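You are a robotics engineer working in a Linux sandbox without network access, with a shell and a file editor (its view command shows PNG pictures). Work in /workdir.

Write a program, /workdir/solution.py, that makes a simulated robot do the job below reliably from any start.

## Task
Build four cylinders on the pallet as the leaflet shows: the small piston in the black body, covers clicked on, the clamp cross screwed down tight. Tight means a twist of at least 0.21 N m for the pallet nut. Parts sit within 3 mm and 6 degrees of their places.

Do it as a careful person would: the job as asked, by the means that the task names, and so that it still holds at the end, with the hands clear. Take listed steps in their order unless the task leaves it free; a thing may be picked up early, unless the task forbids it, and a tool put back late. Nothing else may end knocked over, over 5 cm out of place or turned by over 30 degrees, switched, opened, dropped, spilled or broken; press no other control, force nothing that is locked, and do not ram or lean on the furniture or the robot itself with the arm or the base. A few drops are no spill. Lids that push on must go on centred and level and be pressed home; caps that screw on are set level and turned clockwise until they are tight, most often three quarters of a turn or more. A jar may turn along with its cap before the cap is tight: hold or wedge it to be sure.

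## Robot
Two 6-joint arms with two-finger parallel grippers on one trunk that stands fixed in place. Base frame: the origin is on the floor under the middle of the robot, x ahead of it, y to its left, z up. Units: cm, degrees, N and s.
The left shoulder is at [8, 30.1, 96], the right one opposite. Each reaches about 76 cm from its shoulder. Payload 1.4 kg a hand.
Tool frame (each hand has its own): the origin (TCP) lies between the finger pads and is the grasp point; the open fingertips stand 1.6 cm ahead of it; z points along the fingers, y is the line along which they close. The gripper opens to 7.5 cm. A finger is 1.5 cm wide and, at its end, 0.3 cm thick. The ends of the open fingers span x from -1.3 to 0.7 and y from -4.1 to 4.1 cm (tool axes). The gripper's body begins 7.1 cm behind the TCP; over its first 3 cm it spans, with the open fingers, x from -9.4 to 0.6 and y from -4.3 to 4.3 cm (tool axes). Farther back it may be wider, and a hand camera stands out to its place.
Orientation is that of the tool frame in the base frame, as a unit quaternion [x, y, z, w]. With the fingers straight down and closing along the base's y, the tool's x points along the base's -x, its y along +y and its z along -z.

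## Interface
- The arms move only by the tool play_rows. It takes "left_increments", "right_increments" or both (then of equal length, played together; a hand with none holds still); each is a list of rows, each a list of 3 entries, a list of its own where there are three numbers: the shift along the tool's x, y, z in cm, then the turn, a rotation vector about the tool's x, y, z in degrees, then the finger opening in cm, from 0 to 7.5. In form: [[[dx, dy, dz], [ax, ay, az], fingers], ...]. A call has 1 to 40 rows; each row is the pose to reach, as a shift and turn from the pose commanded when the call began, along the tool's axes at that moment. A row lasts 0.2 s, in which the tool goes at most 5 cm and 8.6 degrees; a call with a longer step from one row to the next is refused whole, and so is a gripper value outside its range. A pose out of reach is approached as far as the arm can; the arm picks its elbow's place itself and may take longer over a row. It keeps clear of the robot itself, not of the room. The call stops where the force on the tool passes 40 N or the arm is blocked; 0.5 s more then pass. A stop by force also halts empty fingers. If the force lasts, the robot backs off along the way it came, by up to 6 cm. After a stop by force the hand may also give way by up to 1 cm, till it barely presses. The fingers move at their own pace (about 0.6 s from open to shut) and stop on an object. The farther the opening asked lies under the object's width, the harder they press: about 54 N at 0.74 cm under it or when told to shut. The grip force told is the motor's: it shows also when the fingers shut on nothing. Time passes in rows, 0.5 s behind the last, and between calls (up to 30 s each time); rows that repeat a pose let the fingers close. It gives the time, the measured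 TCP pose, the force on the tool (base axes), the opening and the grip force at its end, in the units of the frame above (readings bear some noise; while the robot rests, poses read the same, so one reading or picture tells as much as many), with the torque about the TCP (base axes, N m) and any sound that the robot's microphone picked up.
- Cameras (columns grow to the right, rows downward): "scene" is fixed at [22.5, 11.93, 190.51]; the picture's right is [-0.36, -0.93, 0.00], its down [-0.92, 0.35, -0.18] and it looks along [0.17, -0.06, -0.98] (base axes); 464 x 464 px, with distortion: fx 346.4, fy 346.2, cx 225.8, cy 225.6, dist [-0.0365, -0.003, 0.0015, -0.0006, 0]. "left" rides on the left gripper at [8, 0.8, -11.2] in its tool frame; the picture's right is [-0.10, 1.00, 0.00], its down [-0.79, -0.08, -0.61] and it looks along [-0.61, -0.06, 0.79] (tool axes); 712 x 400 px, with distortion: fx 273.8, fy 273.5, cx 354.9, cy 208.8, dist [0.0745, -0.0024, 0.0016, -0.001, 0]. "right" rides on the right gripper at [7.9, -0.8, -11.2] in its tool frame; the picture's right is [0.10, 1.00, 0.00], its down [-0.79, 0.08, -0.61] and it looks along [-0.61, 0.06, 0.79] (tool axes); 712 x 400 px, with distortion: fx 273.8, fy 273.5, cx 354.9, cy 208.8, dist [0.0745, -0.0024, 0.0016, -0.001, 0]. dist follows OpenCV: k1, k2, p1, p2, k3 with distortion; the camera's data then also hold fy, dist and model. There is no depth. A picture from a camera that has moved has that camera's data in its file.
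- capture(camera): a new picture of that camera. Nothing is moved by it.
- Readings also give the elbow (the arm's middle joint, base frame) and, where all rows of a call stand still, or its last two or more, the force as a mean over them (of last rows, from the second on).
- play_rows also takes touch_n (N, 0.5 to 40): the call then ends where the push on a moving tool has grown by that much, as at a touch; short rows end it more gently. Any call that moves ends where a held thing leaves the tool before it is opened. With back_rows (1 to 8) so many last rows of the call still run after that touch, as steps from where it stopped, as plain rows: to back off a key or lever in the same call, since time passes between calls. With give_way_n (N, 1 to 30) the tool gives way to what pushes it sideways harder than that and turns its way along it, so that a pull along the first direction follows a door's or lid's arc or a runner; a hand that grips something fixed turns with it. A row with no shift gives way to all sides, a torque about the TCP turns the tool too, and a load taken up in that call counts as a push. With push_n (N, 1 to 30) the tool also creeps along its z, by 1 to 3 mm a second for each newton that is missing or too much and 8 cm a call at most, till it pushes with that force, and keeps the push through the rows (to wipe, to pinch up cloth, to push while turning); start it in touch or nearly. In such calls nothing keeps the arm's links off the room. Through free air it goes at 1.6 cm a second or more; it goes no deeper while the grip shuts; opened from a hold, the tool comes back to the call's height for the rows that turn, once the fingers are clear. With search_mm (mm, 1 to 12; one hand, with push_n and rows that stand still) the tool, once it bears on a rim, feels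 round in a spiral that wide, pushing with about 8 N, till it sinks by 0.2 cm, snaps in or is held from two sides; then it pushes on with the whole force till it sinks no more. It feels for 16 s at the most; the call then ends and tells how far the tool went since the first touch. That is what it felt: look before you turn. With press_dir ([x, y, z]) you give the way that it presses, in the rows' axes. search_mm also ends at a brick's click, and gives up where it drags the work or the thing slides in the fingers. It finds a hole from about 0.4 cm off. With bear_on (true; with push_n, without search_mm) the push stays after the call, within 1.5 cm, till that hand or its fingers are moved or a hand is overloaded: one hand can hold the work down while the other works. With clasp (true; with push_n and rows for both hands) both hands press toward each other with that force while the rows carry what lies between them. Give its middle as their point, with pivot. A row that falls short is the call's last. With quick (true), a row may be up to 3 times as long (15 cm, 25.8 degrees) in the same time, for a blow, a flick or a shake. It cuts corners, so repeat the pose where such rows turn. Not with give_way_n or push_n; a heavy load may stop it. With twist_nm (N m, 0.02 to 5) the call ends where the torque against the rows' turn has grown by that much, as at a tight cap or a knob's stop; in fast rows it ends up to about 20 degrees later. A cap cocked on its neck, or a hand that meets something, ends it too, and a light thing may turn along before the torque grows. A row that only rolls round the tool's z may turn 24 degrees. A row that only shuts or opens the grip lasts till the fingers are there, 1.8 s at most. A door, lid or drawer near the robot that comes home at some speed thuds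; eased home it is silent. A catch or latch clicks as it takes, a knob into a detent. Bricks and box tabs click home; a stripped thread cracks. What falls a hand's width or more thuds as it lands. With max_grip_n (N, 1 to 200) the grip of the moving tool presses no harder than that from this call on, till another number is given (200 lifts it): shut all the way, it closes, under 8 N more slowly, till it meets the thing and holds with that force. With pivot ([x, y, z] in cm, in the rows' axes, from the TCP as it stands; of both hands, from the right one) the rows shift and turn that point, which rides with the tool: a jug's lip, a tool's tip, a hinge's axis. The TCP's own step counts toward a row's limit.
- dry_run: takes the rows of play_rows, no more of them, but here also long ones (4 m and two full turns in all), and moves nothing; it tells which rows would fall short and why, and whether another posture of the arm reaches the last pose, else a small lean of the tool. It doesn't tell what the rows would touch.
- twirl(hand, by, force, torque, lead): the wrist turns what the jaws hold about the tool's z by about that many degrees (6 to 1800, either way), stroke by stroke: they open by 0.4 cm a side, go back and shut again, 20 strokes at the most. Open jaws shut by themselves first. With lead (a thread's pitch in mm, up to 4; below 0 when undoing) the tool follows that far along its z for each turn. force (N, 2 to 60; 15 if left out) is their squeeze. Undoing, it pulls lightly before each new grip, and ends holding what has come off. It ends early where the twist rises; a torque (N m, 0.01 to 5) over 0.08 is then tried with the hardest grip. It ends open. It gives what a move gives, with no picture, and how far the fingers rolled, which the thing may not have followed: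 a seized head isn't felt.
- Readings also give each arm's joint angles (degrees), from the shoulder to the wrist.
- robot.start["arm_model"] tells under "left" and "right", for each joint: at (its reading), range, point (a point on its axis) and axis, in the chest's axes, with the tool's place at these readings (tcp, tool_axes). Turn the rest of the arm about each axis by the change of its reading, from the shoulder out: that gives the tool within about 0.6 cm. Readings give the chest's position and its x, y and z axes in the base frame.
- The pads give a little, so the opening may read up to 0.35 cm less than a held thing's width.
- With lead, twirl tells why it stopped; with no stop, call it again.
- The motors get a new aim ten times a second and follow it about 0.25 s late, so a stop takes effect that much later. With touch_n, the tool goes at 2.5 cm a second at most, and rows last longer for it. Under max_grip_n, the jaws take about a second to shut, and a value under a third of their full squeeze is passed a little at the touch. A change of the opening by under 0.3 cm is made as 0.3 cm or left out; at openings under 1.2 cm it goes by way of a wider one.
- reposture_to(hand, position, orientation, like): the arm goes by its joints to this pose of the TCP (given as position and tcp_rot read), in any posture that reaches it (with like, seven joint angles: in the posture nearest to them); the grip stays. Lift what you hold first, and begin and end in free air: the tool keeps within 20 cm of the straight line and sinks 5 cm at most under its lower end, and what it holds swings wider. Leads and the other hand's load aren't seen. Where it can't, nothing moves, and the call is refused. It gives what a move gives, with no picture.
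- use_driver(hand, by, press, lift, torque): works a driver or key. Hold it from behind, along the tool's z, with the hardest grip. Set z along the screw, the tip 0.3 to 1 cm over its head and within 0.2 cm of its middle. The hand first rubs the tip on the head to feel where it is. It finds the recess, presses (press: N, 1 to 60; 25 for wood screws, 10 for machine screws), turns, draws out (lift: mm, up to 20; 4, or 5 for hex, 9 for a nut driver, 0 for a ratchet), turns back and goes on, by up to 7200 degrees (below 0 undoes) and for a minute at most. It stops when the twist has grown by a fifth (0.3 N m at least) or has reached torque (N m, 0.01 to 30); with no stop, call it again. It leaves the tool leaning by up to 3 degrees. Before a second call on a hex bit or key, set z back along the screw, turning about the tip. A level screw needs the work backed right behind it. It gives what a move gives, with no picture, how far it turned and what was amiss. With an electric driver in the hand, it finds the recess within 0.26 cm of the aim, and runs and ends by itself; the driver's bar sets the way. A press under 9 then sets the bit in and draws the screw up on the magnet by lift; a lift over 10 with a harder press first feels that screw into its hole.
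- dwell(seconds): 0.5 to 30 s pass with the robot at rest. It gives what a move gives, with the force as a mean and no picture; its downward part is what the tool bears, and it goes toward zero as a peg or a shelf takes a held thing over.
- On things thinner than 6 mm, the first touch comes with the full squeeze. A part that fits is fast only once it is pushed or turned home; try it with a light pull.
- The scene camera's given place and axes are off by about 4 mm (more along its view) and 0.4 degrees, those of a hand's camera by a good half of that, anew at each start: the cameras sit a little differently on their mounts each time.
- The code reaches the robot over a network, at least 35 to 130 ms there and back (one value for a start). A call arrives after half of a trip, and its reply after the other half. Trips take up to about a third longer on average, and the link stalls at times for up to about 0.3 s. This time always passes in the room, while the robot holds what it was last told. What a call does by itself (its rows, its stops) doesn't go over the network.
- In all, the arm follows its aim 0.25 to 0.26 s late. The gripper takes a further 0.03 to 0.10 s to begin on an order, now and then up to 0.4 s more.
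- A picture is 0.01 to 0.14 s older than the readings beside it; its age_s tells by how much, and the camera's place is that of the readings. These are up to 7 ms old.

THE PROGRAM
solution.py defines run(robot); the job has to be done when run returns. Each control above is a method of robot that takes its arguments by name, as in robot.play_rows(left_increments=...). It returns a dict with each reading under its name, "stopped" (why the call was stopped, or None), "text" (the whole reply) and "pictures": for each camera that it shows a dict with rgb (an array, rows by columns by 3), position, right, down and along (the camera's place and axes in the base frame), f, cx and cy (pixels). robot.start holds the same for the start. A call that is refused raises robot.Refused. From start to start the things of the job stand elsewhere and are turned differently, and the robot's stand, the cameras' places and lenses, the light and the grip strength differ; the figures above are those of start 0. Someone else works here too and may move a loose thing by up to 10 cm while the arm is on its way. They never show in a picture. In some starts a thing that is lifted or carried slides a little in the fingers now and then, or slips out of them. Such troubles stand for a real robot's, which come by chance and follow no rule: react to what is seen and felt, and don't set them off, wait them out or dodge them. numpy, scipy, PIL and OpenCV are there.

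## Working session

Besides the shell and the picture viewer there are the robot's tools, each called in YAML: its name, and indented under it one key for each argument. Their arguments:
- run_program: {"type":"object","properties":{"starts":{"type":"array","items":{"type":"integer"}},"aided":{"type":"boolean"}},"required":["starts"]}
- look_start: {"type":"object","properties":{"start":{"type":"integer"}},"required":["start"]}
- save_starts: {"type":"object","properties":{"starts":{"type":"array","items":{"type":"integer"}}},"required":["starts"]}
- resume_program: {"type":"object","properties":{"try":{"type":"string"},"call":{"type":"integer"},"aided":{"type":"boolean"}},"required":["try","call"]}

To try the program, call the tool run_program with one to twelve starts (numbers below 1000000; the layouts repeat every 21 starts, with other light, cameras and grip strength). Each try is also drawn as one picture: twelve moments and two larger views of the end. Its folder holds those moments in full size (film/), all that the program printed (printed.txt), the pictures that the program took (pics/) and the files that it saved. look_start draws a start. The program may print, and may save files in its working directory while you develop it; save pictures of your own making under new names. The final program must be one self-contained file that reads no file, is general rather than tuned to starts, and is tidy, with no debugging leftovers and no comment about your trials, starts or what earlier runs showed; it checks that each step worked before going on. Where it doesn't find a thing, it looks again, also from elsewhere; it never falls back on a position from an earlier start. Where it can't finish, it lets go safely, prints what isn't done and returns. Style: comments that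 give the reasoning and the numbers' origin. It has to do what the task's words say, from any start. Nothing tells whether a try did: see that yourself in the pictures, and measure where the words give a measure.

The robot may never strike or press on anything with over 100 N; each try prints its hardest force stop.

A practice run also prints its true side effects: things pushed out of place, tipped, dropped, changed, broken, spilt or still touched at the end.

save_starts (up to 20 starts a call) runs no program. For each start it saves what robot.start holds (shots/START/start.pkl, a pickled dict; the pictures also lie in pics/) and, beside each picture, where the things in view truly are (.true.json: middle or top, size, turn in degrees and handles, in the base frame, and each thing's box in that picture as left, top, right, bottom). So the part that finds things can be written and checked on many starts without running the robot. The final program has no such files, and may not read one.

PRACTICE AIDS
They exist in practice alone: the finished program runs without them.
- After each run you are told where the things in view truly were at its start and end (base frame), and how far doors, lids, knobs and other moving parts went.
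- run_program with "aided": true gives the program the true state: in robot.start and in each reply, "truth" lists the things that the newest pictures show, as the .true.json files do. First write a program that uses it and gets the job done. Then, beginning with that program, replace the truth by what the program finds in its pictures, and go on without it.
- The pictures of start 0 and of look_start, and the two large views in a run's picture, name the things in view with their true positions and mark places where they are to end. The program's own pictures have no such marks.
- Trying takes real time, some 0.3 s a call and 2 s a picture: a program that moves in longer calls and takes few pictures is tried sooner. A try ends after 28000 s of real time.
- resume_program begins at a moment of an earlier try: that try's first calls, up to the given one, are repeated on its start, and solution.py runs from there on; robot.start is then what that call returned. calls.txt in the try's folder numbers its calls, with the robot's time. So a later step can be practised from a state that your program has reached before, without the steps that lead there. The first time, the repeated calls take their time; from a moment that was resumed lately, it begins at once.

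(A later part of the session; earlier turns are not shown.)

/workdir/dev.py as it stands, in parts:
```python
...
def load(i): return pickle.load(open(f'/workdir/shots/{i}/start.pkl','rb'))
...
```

View /workdir/tmp/top0.png

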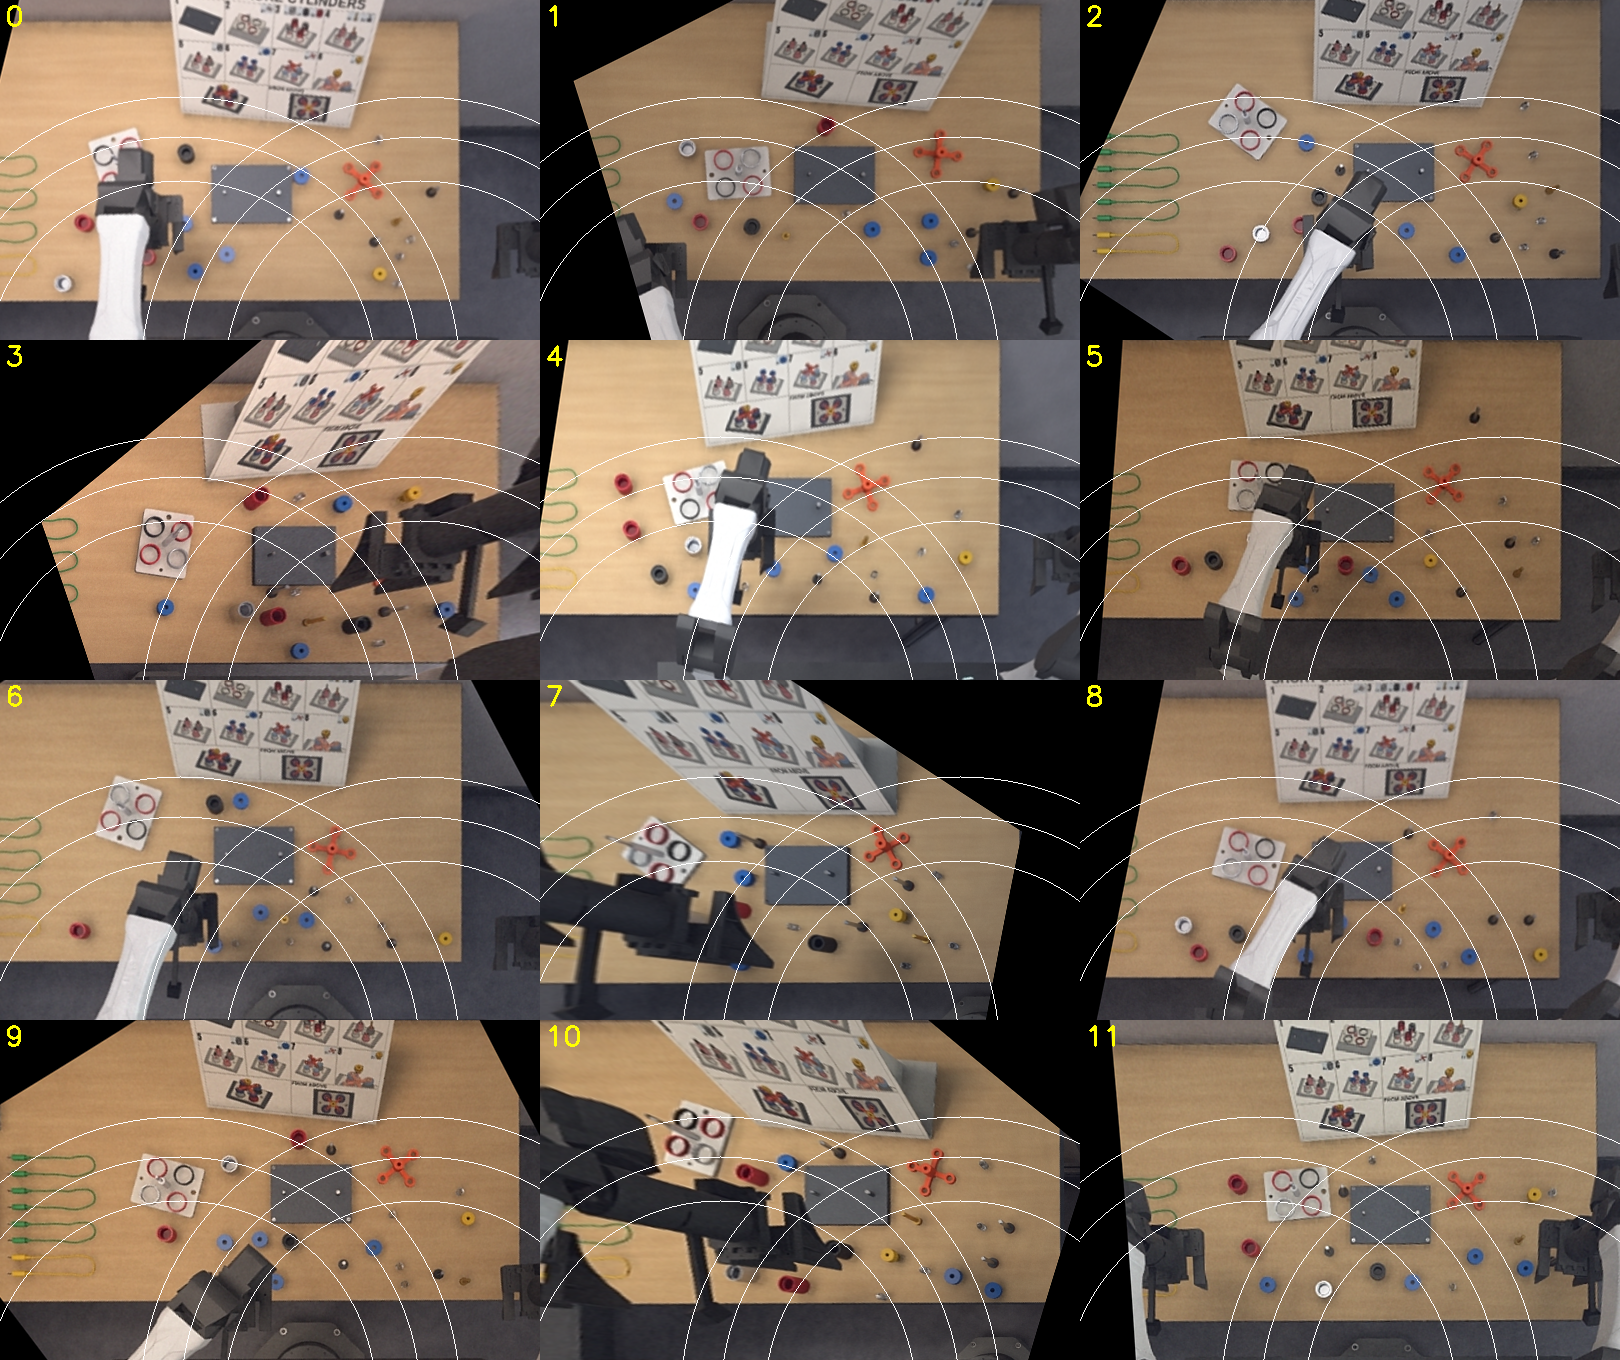

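View /workdir/tmp/top1.png

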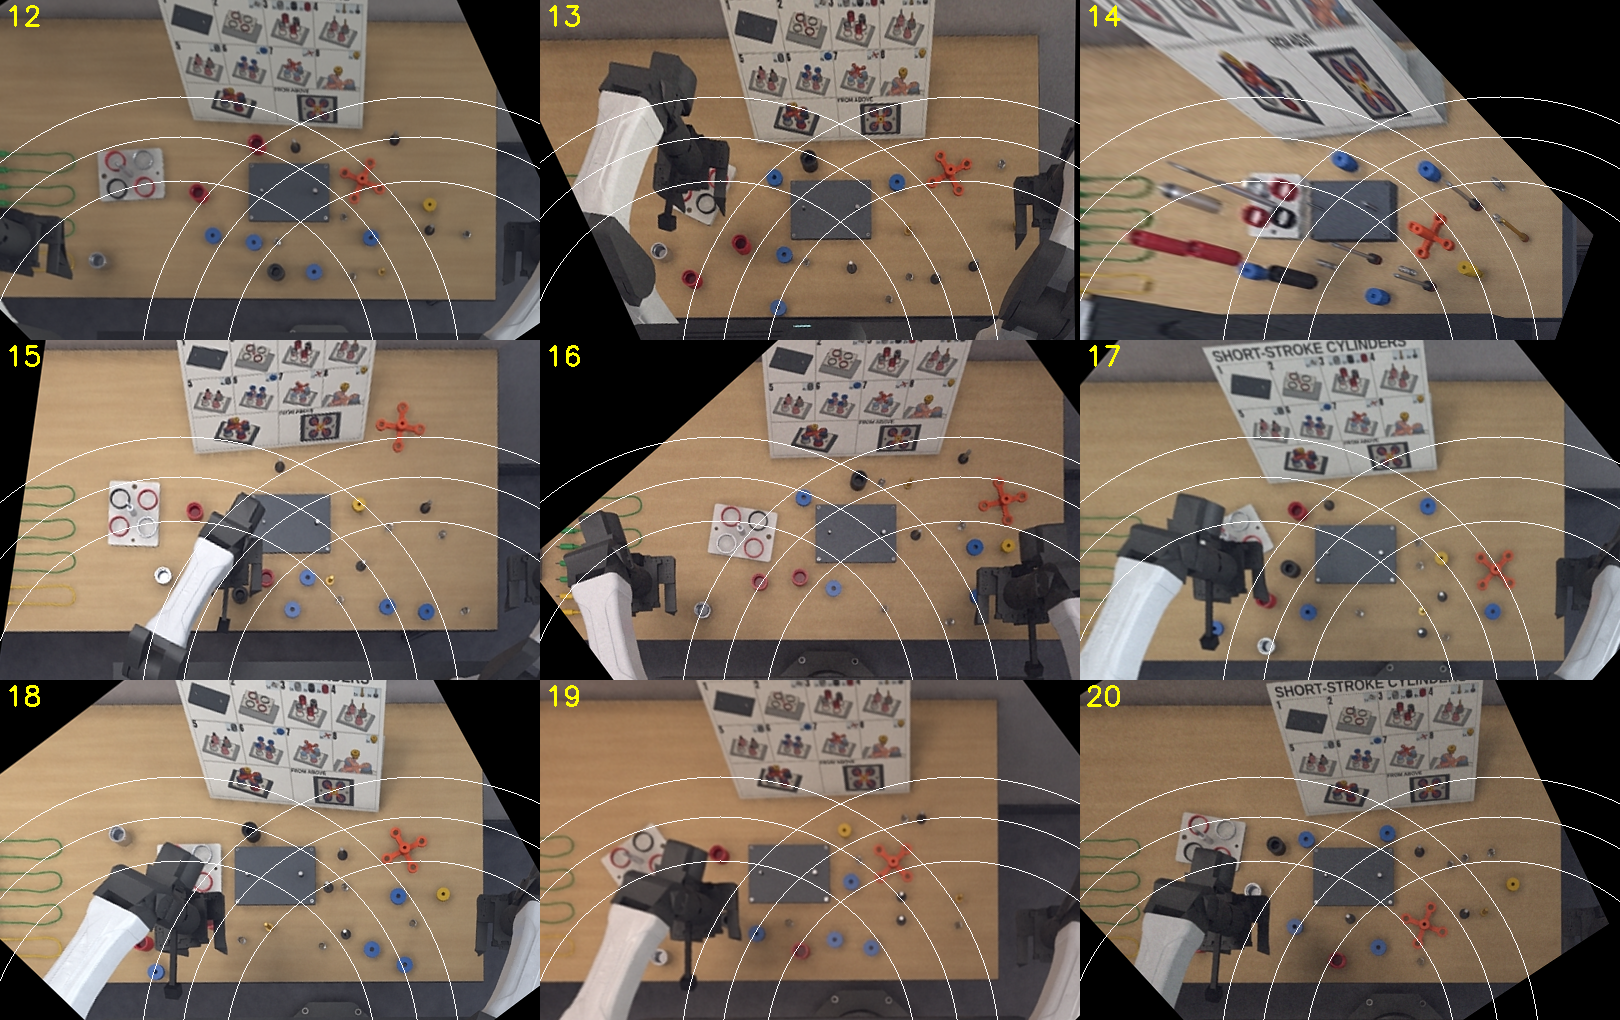

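```bash
cd /workdir; cat > ex_base.py <<'E'
import time, pickle
import numpy as np, cv2
from scipy.spatial.transform import Rotation as Rot

def rotv(v): return Rot.from_rotvec(np.radians(v)).as_matrix()
def vec(R): return np.degrees(Rot.from_matrix(R).as_rotvec())
DOWN=np.diag([-1.,1,-1])
def orient(yaw,tilt): return rotv([0,0,yaw])@rotv([0,-tilt,0])@DOWN
LOG=[]
class Arm:
    def __init__(s,robot,name):
        s.r=robot; s.n=name; s.take(robot.start); s.cp,s.cR=s.p.copy(),s.R.copy(); s.g=7.5
    def take(s,rep):
        s.rep=rep
        s.p=np.array(rep[s.n+'_position'],float); s.R=Rot.from_quat(rep[s.n+'_tcp_rot']).as_matrix()
    def rows(s,p,R,g,step=3.0,turn=7.0,hold=0):
        d=s.cR.T@(p-s.cp); w=vec(s.cR.T@R)
        n=int(max(1,np.ceil(np.linalg.norm(d)/step),np.ceil(np.linalg.norm(w)/turn)))
        rows=[[(d*k/n).tolist(),(w*k/n).tolist(),float(g)] for k in range(1,n+1)]
        return rows+[rows[-1]]*hold
    def go(s,p=None,R=None,g=None,step=3.0,turn=7.0,hold=0,**kw):
        p=s.cp if p is None else np.array(p,float); R=s.cR if R is None else R; g=s.g if g is None else g
        t0=time.time()
        rep=s.r.play_rows(**{s.n+'_increments':s.rows(p,R,g,step,turn,hold)},**kw)
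        s.take(rep); s.cp,s.cR,s.g=p.copy(),R.copy(),g
        print('%s t=%.1f cmd'%(s.n,rep['t']),p.round(2),'err',(s.p-p).round(2),vec(s.R@R.T).round(2),'F',rep[s.n+'_contact_force'],'w',rep[s.n+'_gripper_width'],rep[s.n+'_grasp_force'],'stop',rep['stopped'],'pics',list(rep.get('pictures',{})),'real %.1f'%(time.time()-t0),rep[s.n+'_joint angles'])
        LOG.append(('go',s.n,p,R,{k:v for k,v in rep.items() if k!='pictures'}))
        return rep
    def snap(s,tag,cam=None):
        t0=time.time()
        rep=s.r.capture(camera=cam or s.n)
        pic=rep['pictures'][cam or s.n]
        LOG.append(('pic',tag,cam or s.n,pic,{k:v for k,v in rep.items() if k!='pictures'},{k:v for k,v in s.rep.items() if k!='pictures'}))
        print('snap',tag,'real %.1f'%(time.time()-t0))
        return pic
def dump(): pickle.dump(LOG,open('log.pkl','wb'))
E
cat ex_base.py > solution.py; cat >> solution.py <<'E'
def run(robot):
    import os
    print(os.getcwd(), os.listdir('.'))
    L=Arm(robot,'left'); Rr=Arm(robot,'right')
    rep=L.go([40,23,104],orient(0,30))
    print(rep['text']); print(list(rep))
    rep=robot.capture(camera='left'); print(rep['text']); print(list(rep))
    for i,(p,yaw,tilt) in enumerate([([62,21,108],0,45),([66,21,106],0,45),([66,10,106],-10,45),([66,-1,106],-20,45),([64,-1,98],-20,40),([64,10,98],-10,40),([64,21,98],0,40),([62,20,90],0,25),([62,2,90],-15,25)]):
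        L.go(p,orient(yaw,tilt),hold=2); L.snap('leaf%d'%i)
    L.go([45,20,95],orient(-10,10))
    for i,(p,yaw,tilt) in enumerate([([46,6,86],-25,10),([46,6,80],-25,10),([48,6,80],0,30),([46,20,92],0,0),([50,37,90],0,0),([50,37,85],0,0),([47,37,85],0,25),([47,37,85],40,25)]):
        L.go(p,orient(yaw,tilt),hold=2); L.snap('b%d'%i)
    dump()
E
```

```text
(no output)
```

run_program:
  starts: [17]
  aided: true

```text
start 17: the program ran to its end; ended at 35 s after 37 calls; force stops 0; side effects: none; picture: runs/004_start17/film.png
truly, at the start (base frame, cm): cylinder pallet middle [50.0, 37.1, 78.0], turned 118.0 degrees; cylinder body middle [35.0, 28.9, 75.6], turned -136.0 degrees; large piston middle [58.8, 13.6, 76.3], turned 51.0 degrees; return spring middle [25.9, -15.4, 74.8], turned 29.0 degrees; cylinder body middle [42.6, 22.7, 75.6], turned 174.0 degrees; small piston middle [32.4, -9.7, 76.3], turned -5.0 degrees; return spring middle [31.9, 6.0, 74.8], turned 67.0 degrees; cylinder body middle [23.6, 28.1, 75.6], turned 166.0 degrees; large piston middle [27.0, -9.5, 76.3], turned 68.0 degrees; return spring middle [43.6, -8.9, 74.8], turned 89.0 degrees; cylinder body middle [56.8, 20.9, 75.6], turned 48.0 degrees; large piston middle [36.0, -14.5, 76.3], turned -57.0 degrees; return spring middle [49.3, -8.5, 74.8], turned -151.0 degrees; clamp cross middle [42.6, -27.7, 75.1], turned 94.0 degrees; cylinder cover middle [32.1, 18.7, 74.7], turned 114.0 degrees; cylinder cover middle [28.0, 41.7, 74.7], turned -160.0 degrees
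truly, at the end (base frame, cm): cylinder pallet middle [50.0, 37.1, 78.0], turned 118.0 degrees; cylinder body middle [35.0, 28.9, 75.6], turned -136.0 degrees; large piston middle [58.8, 13.6, 76.3], turned 51.0 degrees; return spring middle [25.9, -15.4, 74.8], turned 29.0 degrees; cylinder body middle [42.6, 22.7, 75.6], turned 174.0 degrees; small piston middle [32.4, -9.7, 76.3], turned -5.0 degrees; return spring middle [31.9, 6.0, 74.8], turned 67.0 degrees; cylinder body middle [23.6, 28.1, 75.6], turned 166.0 degrees; large piston middle [27.0, -9.5, 76.3], turned 68.0 degrees; return spring middle [43.6, -8.9, 74.8], turned 89.0 degrees; cylinder body middle [56.8, 20.9, 75.6], turned 48.0 degrees; large piston middle [36.0, -14.5, 76.3], turned -57.0 degrees; return spring middle [49.3, -8.5, 74.8], turned -151.0 degrees; clamp cross middle [42.6, -27.7, 75.1], turned 94.0 degrees; cylinder cover middle [32.1, 18.7, 74.7], turned 114.0 degrees; cylinder cover middle [28.0, 41.7, 74.7], turned -160.0 degrees

snap leaf4 real 1.1
left t=10.0 cmd [64. 10. 98.] err [-7.97 18.4   0.82] [ 0.32  0.6  17.67] F [0.1, 0.4, 0.2] w 7.5 0.0 stop None pics [] real 2.5 [3.5, 25.0, 0.0, 78.1, 38.0, 97.3, 8.5]
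snap leaf5 real 1.1
left t=11.9 cmd [64. 21. 98.] err [-11.1   17.84   1.09] [ 0.02  0.23 17.76] F [-0.4, -0.5, -1.0] w 7.5 0.1 stop None pics [] real 1.9 [-9.4, 19.0, 0.0, 86.0, 35.5, 95.4, 6.5]
snap leaf6 real 1.8
left t=13.5 cmd [62. 20. 90.] err [-10.9  17.4   1.5] [ 0.11 -0.26 17.59] F [-1.5, -0.8, -0.8] w 7.5 0.1 stop None pics [] real 1.6 [-8.7, 28.5, 0.0, 84.6, 41.9, 93.9, 8.1]
snap leaf7 real 1.2
left t=15.8 cmd [62.  2. 90.] err [-5.42 18.07  1.52] [-0.09 -0.31 17.34] F [-1.1, 0.2, -0.9] w 7.5 0.1 stop None pics [] real 2.3 [12.0, 43.5, 0.0, 60.2, 51.6, 96.0, 12.9]
snap leaf8 real 1.3
left t=18.4 cmd [45. 20. 95.] err [-9.83 12.16  1.26] [ 0.37 -0.15 17.52] F [4.2, 0.5, 1.9] w 7.5 0.1 stop None pics [] real 2.9 [-4.1, 4.7, 0.0, 102.7, 62.4, 91.0, 3.3]
left t=20.6 cmd [46.  6. 86.] err [-6.03 13.12  1.42] [ 0.14  0.2  17.41] F [-1.3, 0.2, -0.7] w 7.5 0.1 stop None pics [] real 2.7 [17.4, 22.7, 0.0, 100.8, 46.9, 91.8, 9.7]
snap b0 real 1.2
left t=22.2 cmd [46.  6. 80.] err [-5.75 13.07  1.5 ] [-0.08 -0.22 17.4 ] F [0.3, 0.3, -0.5] w 7.5 0.1 stop None pics [] real 1.8 [17.4, 28.5, 0.0, 107.0, 34.4, 91.8, 9.6]
snap b1 real 1.0
left t=24.3 cmd [48.  6. 80.] err [-5.99 13.77  1.19] [ 0.02  0.35 17.27] F [1.3, 0.5, 0.5] w 7.5 0.1 stop None pics [] real 2.4 [20.0, 20.9, 0.0, 122.5, 12.3, 107.4, 33.4]
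snap b2 real 1.3
left t=26.7 cmd [46. 20. 92.] err [-10.07  12.45   1.3 ] [ 0.   -0.23 17.72] F [-0.9, 0.3, 0.6] w 7.5 0.2 stop None pics [] real 2.4 [-6.3, 16.2, 0.0, 96.7, 66.9, 90.0, 11.4]
snap b3 real 1.1
left t=29.0 cmd [50. 37. 90.] err [-15.42  13.13   1.39] [ 0.46 -0.23 17.72] F [-1.9, -0.2, -0.9] w 7.5 0.0 stop None pics [] real 2.4 [-33.1, 27.2, 0.0, 85.7, 66.7, 90.3, -15.4]
snap b4 real 1.0
left t=30.4 cmd [50. 37. 85.] err [-15.47  13.11   1.53] [ 0.35 -0.12 17.61] F [-1.4, 0.0, 0.1] w 7.5 0.0 stop None pics [] real 1.5 [-33.1, 30.0, 0.0, 93.0, 56.8, 90.3, -15.5]
snap b5 real 1.3
left t=32.3 cmd [47. 37. 85.] err [-15.11  12.08   1.29] [ 0.08  0.44 17.7 ] F [0.7, 0.8, -0.3] w 7.5 0.1 stop None pics [] real 2.4 [-38.1, 5.3, 0.0, 127.5, 23.9, 81.8, -18.8]
snap b6 real 1.2
left t=34.5 cmd [47. 37. 85.] err [-15.23  11.99   1.36] [ 0.05 -0.13 17.42] F [-1.1, 0.3, 0.1] w 7.5 0.0 stop None pics [] real 3.2 [-34.2, 4.7, 0.0, 128.1, 23.9, 99.6, 21.2]
snap b7 real 1.1
```

```bash
cd /workdir; ls -R runs/004_start17; head -70 runs/004_start17/printed.txt | cut -c1-600; head -20 runs/004_start17/calls.txt
```

```text
runs/004_start17:
calls.txt
film
film.png
log.pkl
pics
printed.txt
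solution.py

runs/004_start17/film:
00_0s.png
01_6s.png
02_6s.png
03_12s.png
04_12s.png
05_18s.png
06_18s.png
07_24s.png
08_24s.png
09_30s.png
10_30s.png
11_35s.png

runs/004_start17/pics:
000_left.json
000_left.png
000_right.json
000_right.png
000_scene.json
000_scene.png
002_left.json
002_left.png
004_left.json
004_left.png
006_left.json
006_left.png
009_left.json
009_left.png
011_left.json
011_left.png
013_left.json
013_left.png
015_left.json
015_left.png
018_left.json
018_left.png
020_left.json
020_left.png
022_left.json
022_left.png
026_left.json
026_left.png
028_left.json
028_left.png
031_left.json
031_left.png
033_left.json
033_left.png
035_left.json
035_left.png
038_left.json
038_left.png
040_left.json
040_left.png
042_left.json
042_left.png
/workdir/runs/004_start17 ['.link', 'solution.py', 'printed.txt', 'pics']
left t=1.6 cmd [ 40.  23. 104.] err [-0.05  0.13 -0.13] [-0.06  0.57  0.22] F [-3.4, 0.5, -3.0] w 7.5 0.0 stop None pics [] real 1.3 [13.0, 0.1, 0.0, 93.1, 58.0, 96.3, 11.7]
t: 1.6
left_position: [39.95, 23.13, 103.87]
left_tcp_rot: [-0.002, 0.967, 0.0, 0.254]
left_contact_force: [-3.4, 0.5, -3.0]
left_wrist_torque: [-0.01, -0.06, 0.04]
left_gripper_width: 7.5
left_grasp_force: 0.0
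left_joint angles: [13.0, 0.1, 0.0, 93.1, 58.0, 96.3, 11.7]
left_elbow: [8.01, 29.51, 122.39]
right_position: [28.12, -43.34, 97.43]
right_tcp_rot: [0.0, 1.0, -0.006, 0.0]
right_contact_force: [0.1, 0.9, 0.3]
right_wrist_torque: [0.04, 0.02, -0.01]
right_gripper_width: 7.5
right_grasp_force: 0.1
right_joint angles: [-26.3, 5.1, 0.0, 100.6, 74.1, 90.7, -26.3]
right_elbow: [9.9, -31.89, 122.3]
left joints allow a turn about the tool's z of: [130.0, -110.0]
chest position: [-0.02, 0.01, 96.0]
chest axes: [[1.0, 0.0, 0.0], [0.0, 1.0, 0.0], [0.0, 0.0, 1.0]]
['stopped', 'text', 't', 'left_position', 'left_tcp_rot', 'left_contact_force', 'left_wrist_torque', 'left_gripper_width', 'left_grasp_force', 'left_joint angles', 'left_elbow', 'right_position', 'right_tcp_rot', 'right_contact_force', 'right_wrist_torque', 'right_gripper_width', 'right_grasp_force', 'right_joint angles', 'right_elbow', "left joints allow a turn about the tool's z of", 'chest position', 'chest axes', 'truth', 'pictures']
taken
['stopped', 'text', 'taken', 'truth', 'pictures']
left t=3.8 cmd [ 62.  21. 108.] err [-0.75 -0.03 -0.81] [0.47 1.42 0.07] F [1.2, -1.3, -0.3] w 7.5 0.2 stop None pics [] real 2.2 [11.0, 50.8, 0.0, 16.5, 69.6, 97.9, 7.7]
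snap leaf0 real 1.2
left t=4.7 cmd [ 66.  21. 106.] err [-4.4   0.01  0.9 ] [0.32 1.06 0.13] F [1.4, -0.8, -0.3] w 7.5 0.0 stop None pics [] real 1.0 [10.9, 51.5, 0.0, 16.1, 69.0, 97.8, 7.8]
snap leaf1 real 1.2
left t=5.7 cmd [ 66.  10. 106.] err [-4.53  9.38  1.84] [-0.16 -0.63  8.47] F [-1.5, 1.0, -1.1] w 7.5 0.0 stop None pics [] real 1.1 [12.5, 48.4, 0.0, 20.8, 65.6, 97.8, 7.9]
snap leaf2 real 1.8
left t=6.5 cmd [ 66.  -1. 106.] err [-4.57 19.52  1.6 ] [-0.3  -0.39 17.55] F [-2.0, -0.3, 0.2] w 7.5 0.0 stop None pics [] real 0.8 [13.3, 50.2, 0.0, 17.9, 67.1, 97.6, 7.9]
snap leaf3 real 1.1
left t=8.2 cmd [64. -1. 98.] err [-4.65 18.88  2.12] [-0.44 -1.42 17.49] F [-6.9, 2.1, -2.7] w 7.5 0.1 stop None pics [] real 1.6 [14.4, 35.5, 0.0, 60.1, 43.5, 97.7, 9.0]
snap leaf4 real 1.1
left t=10.0 cmd [64. 10. 98.] err [-7.97 18.4   0.82] [ 0.32  0.6  17.67] F [0.1, 0.4, 0.2] w 7.5 0.0 stop None pics [] real 2.5 [3.5, 25.0, 0.0, 78.1, 38.0, 97.3, 8.5]
snap leaf5 real 1.1
left t=11.9 cmd [64. 21. 98.] err [-11.1   17.84   1.09] [ 0.02  0.23 17.76] F [-0.4, -0.5, -1.0] w 7.5 0.1 stop None pics [] real 1.9 [-9.4, 19.0, 0.0, 86.0, 35.5, 95.4, 6.5]
snap leaf6 real 1.8
left t=13.5 cmd [62. 20. 90.] err [-10.9  17.4   1.5] [ 0.11 -0.26 17.59] F [-1.5, -0.8, -0.8] w 7.5 0.1 stop None pics [] real 1.6 [-8.7, 28.5, 0.0, 84.6, 41.9, 93.9, 8.1]
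snap leaf7 real 1.2
left t=15.8 cmd [62.  2. 90.] err [-5.42 18.07  1.52] [-0.09 -0.31 17.34] F [-1.1, 0.2, -0.9] w 7.5 0.1 stop None pics [] real 2.3 [12.0, 43.5, 0.0, 60.2, 51.6, 96.0, 12.9]
snap leaf8 real 1.3
left t=18.4 cmd [45. 20. 95.] err [-9.83 12.16  1.26] [ 0.37 -0.15 17.52] F [4.2, 0.5, 1.9] w 7.5 0.1 stop None pics [] real 2.9 [-4.1, 4.7, 0.0, 102.7, 62.4, 91.0, 3.3]
left t=20.6 cmd [46.  6. 86.] err [-6.03 13.12  1.42] [ 0.14  0.2  17.41] F [-1.3, 0.2, -0.7] w 7.5 0.1 stop None pics [] real 2.7 [17.4, 22.7, 0.0, 100.8, 46.9, 91.8, 9.7]
snap b0 real 1.2
left t=22.2 cmd [46.  6. 80.] err [-5.75 13.07  1.5 ] [-0.08 -0.22 17.4 ] F [0.3, 0.3, -0.5] w 7.5 0.1 stop None pics [] real 1.8 [17.4, 28.5, 0.0, 107.0, 34.4, 91.8, 9.6]
snap b1 real 1.0
left t=24.3 cmd [48.  6. 80.] err [-5.99 13.77  1.19] [ 0.02  0.35 17.27] F [1.3, 0.5, 0.5] w 7.5 0.1 stop None pics [] real 2.4 [20.0, 20.9, 0.0, 122.5, 12.3, 107.4, 33.4]
snap b2 real 1.3
left t=26.7 cmd [46. 20. 92.] err [-10.07  12.45   1.3 ] [ 0.   -0.23 17.72] F [-0.9, 0.3, 0.6] w 7.5 0.2 stop None pics [] real 2.4 [-6.3, 16.2, 0.0, 96.7, 66.9, 90.0, 11.4]
snap b3 real 1.1
left t=29.0 cmd [50. 37. 90.] err [-15.42  13.13   1.39] [ 0.46 -0.23 17.72] F [-1.9, -0.2, -0.9] w 7.5 0.0 stop None pics [] real 2.4 [-33.1, 27.2, 0.0, 85.7, 66.7, 90.3, -15.4]
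snap b4 real 1.0
left t=30.4 cmd [50. 37. 85.] err [-15.47  13.11   1.53] [ 0.35 -0.12 17.61] F [-1.4, 0.0, 0.1] w 7.5 0.0 stop None pics [] real 1.5 [-33.1, 30.0, 0.0, 93.0, 56.8, 90.3, -15.5]
snap b5 real 1.3
left t=32.3 cmd [47. 37. 85.] err [-15.11  12.08   1.29] [ 0.08  0.44 17.7 ] F [0.7, 0.8, -0.3] w 7.5 0.1 stop None pics [] real 2.4 [-38.1, 5.3, 0.0, 127.5, 23.9, 81.8, -18.8]
snap b6 real 1.2
left t=34.5 cmd [47. 37. 85.] err [-15.23  11.99   1.36] [ 0.05 -0.13 17.42] F [-1.1, 0.3, 0.1] w 7.5 0.0 stop None pics [] real 3.2 [-34.2, 4.7, 0.0, 128.1, 23.9, 99.6, 21.2]
snap b7 real 1.1
1 1.6 s play_rows
2 1.6 s capture
3 3.8 s play_rows
4 3.9 s capture
5 4.7 s play_rows
6 4.7 s capture
7 5.7 s play_rows
8 5.8 s capture
9 6.5 s play_rows
10 6.6 s capture
11 8.2 s play_rows
12 8.2 s capture
13 10.0 s play_rows
14 10.1 s capture
15 11.9 s play_rows
16 11.9 s capture
17 13.5 s play_rows
18 13.6 s capture
19 15.8 s play_rows
20 15.8 s capture
```

View /workdir/runs/004_start17/film.png

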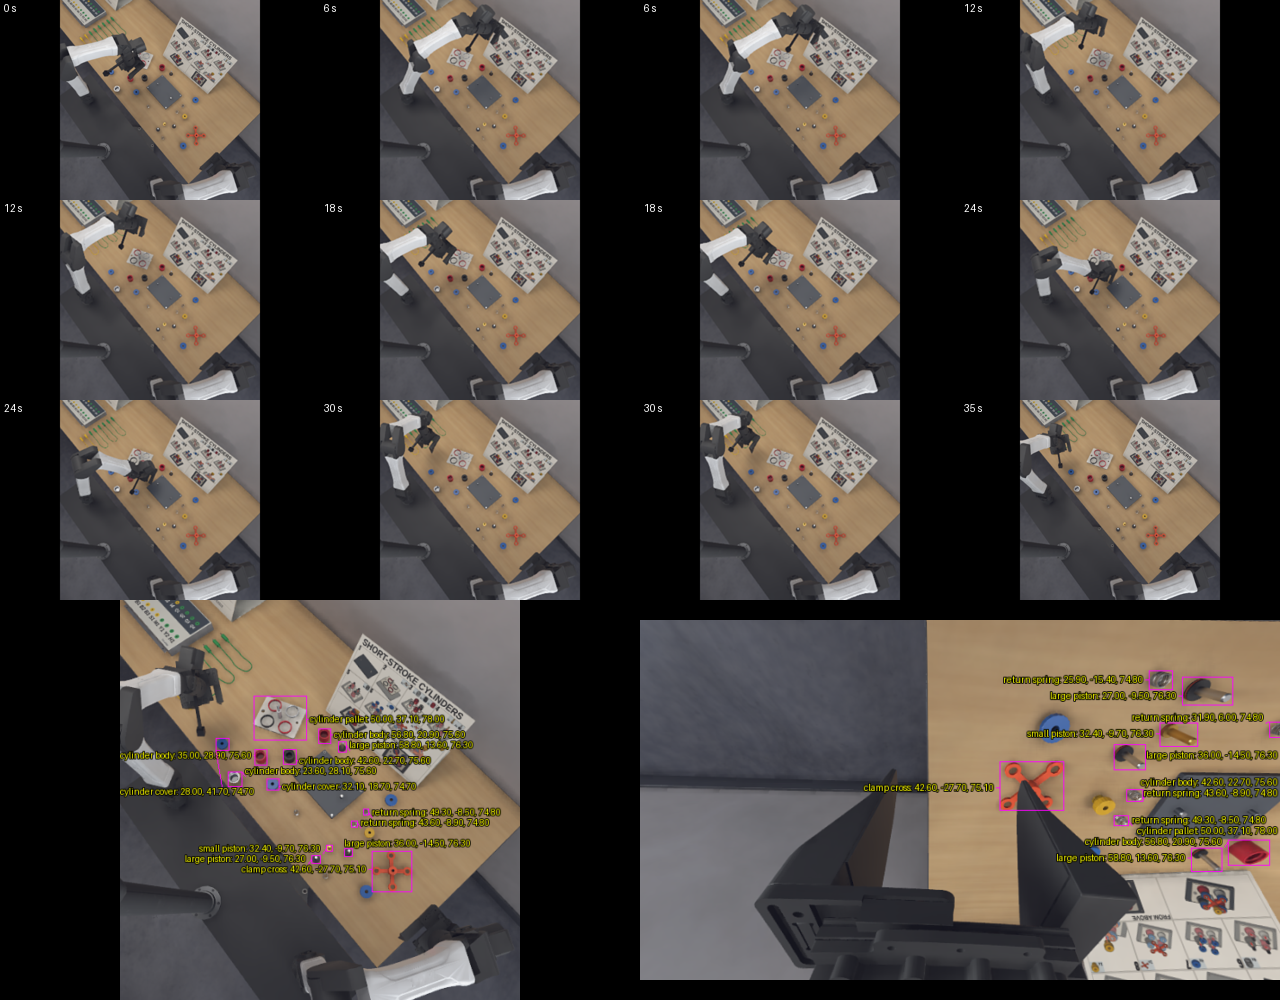

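```bash
cd /workdir; python3 - <<'E'
import pickle,cv2,numpy as np
L=pickle.load(open('runs/004_start17/log.pkl','rb'))
P={e[1]:e[3] for e in L if e[0]=='pic'}
ims=[P[k]['rgb'][::-1,::-1] for k in ['leaf0','leaf3','leaf4','leaf8','b0','b1','b2','b3']]
cv2.imwrite('tmp/a.png',np.vstack([np.hstack(ims[i:i+2]) for i in range(0,8,2)])[:,:,::-1])
E
```

```text
(no output)
```

View /workdir/tmp/a.png

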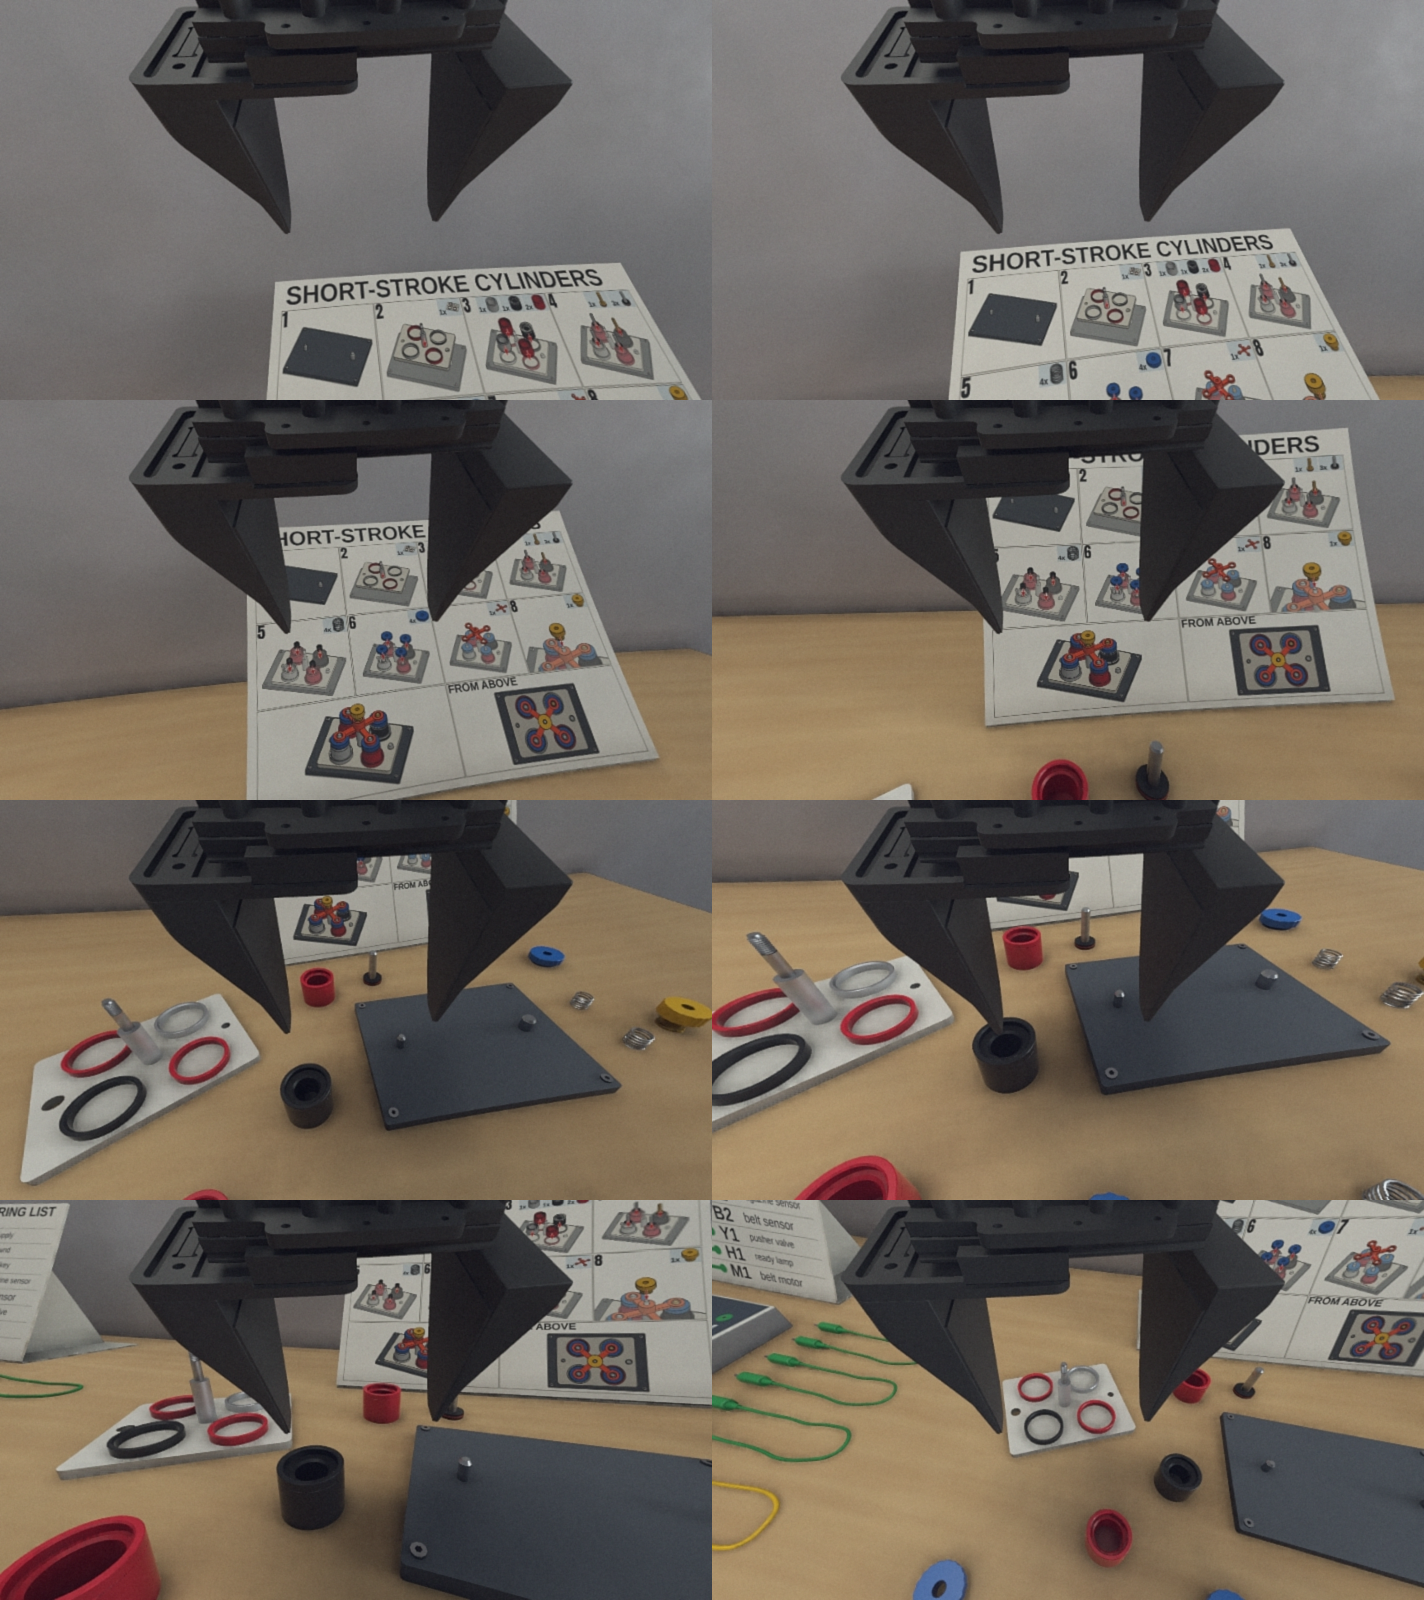

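```bash
cd /workdir; python3 - <<'E'
import pickle,cv2,numpy as np
L=pickle.load(open('runs/004_start17/log.pkl','rb'))
P={e[1]:e[3] for e in L if e[0]=='pic'}
a=P['leaf3']['rgb'][::-1,::-1][220:400,230:650]
b=P['leaf4']['rgb'][::-1,::-1][180:400,240:660]
cv2.imwrite('tmp/a.png',cv2.resize(np.vstack([a,b]),None,fx=3.5,fy=3.5,interpolation=cv2.INTER_CUBIC)[:,:,::-1])
E
```

```text
(no output)
```

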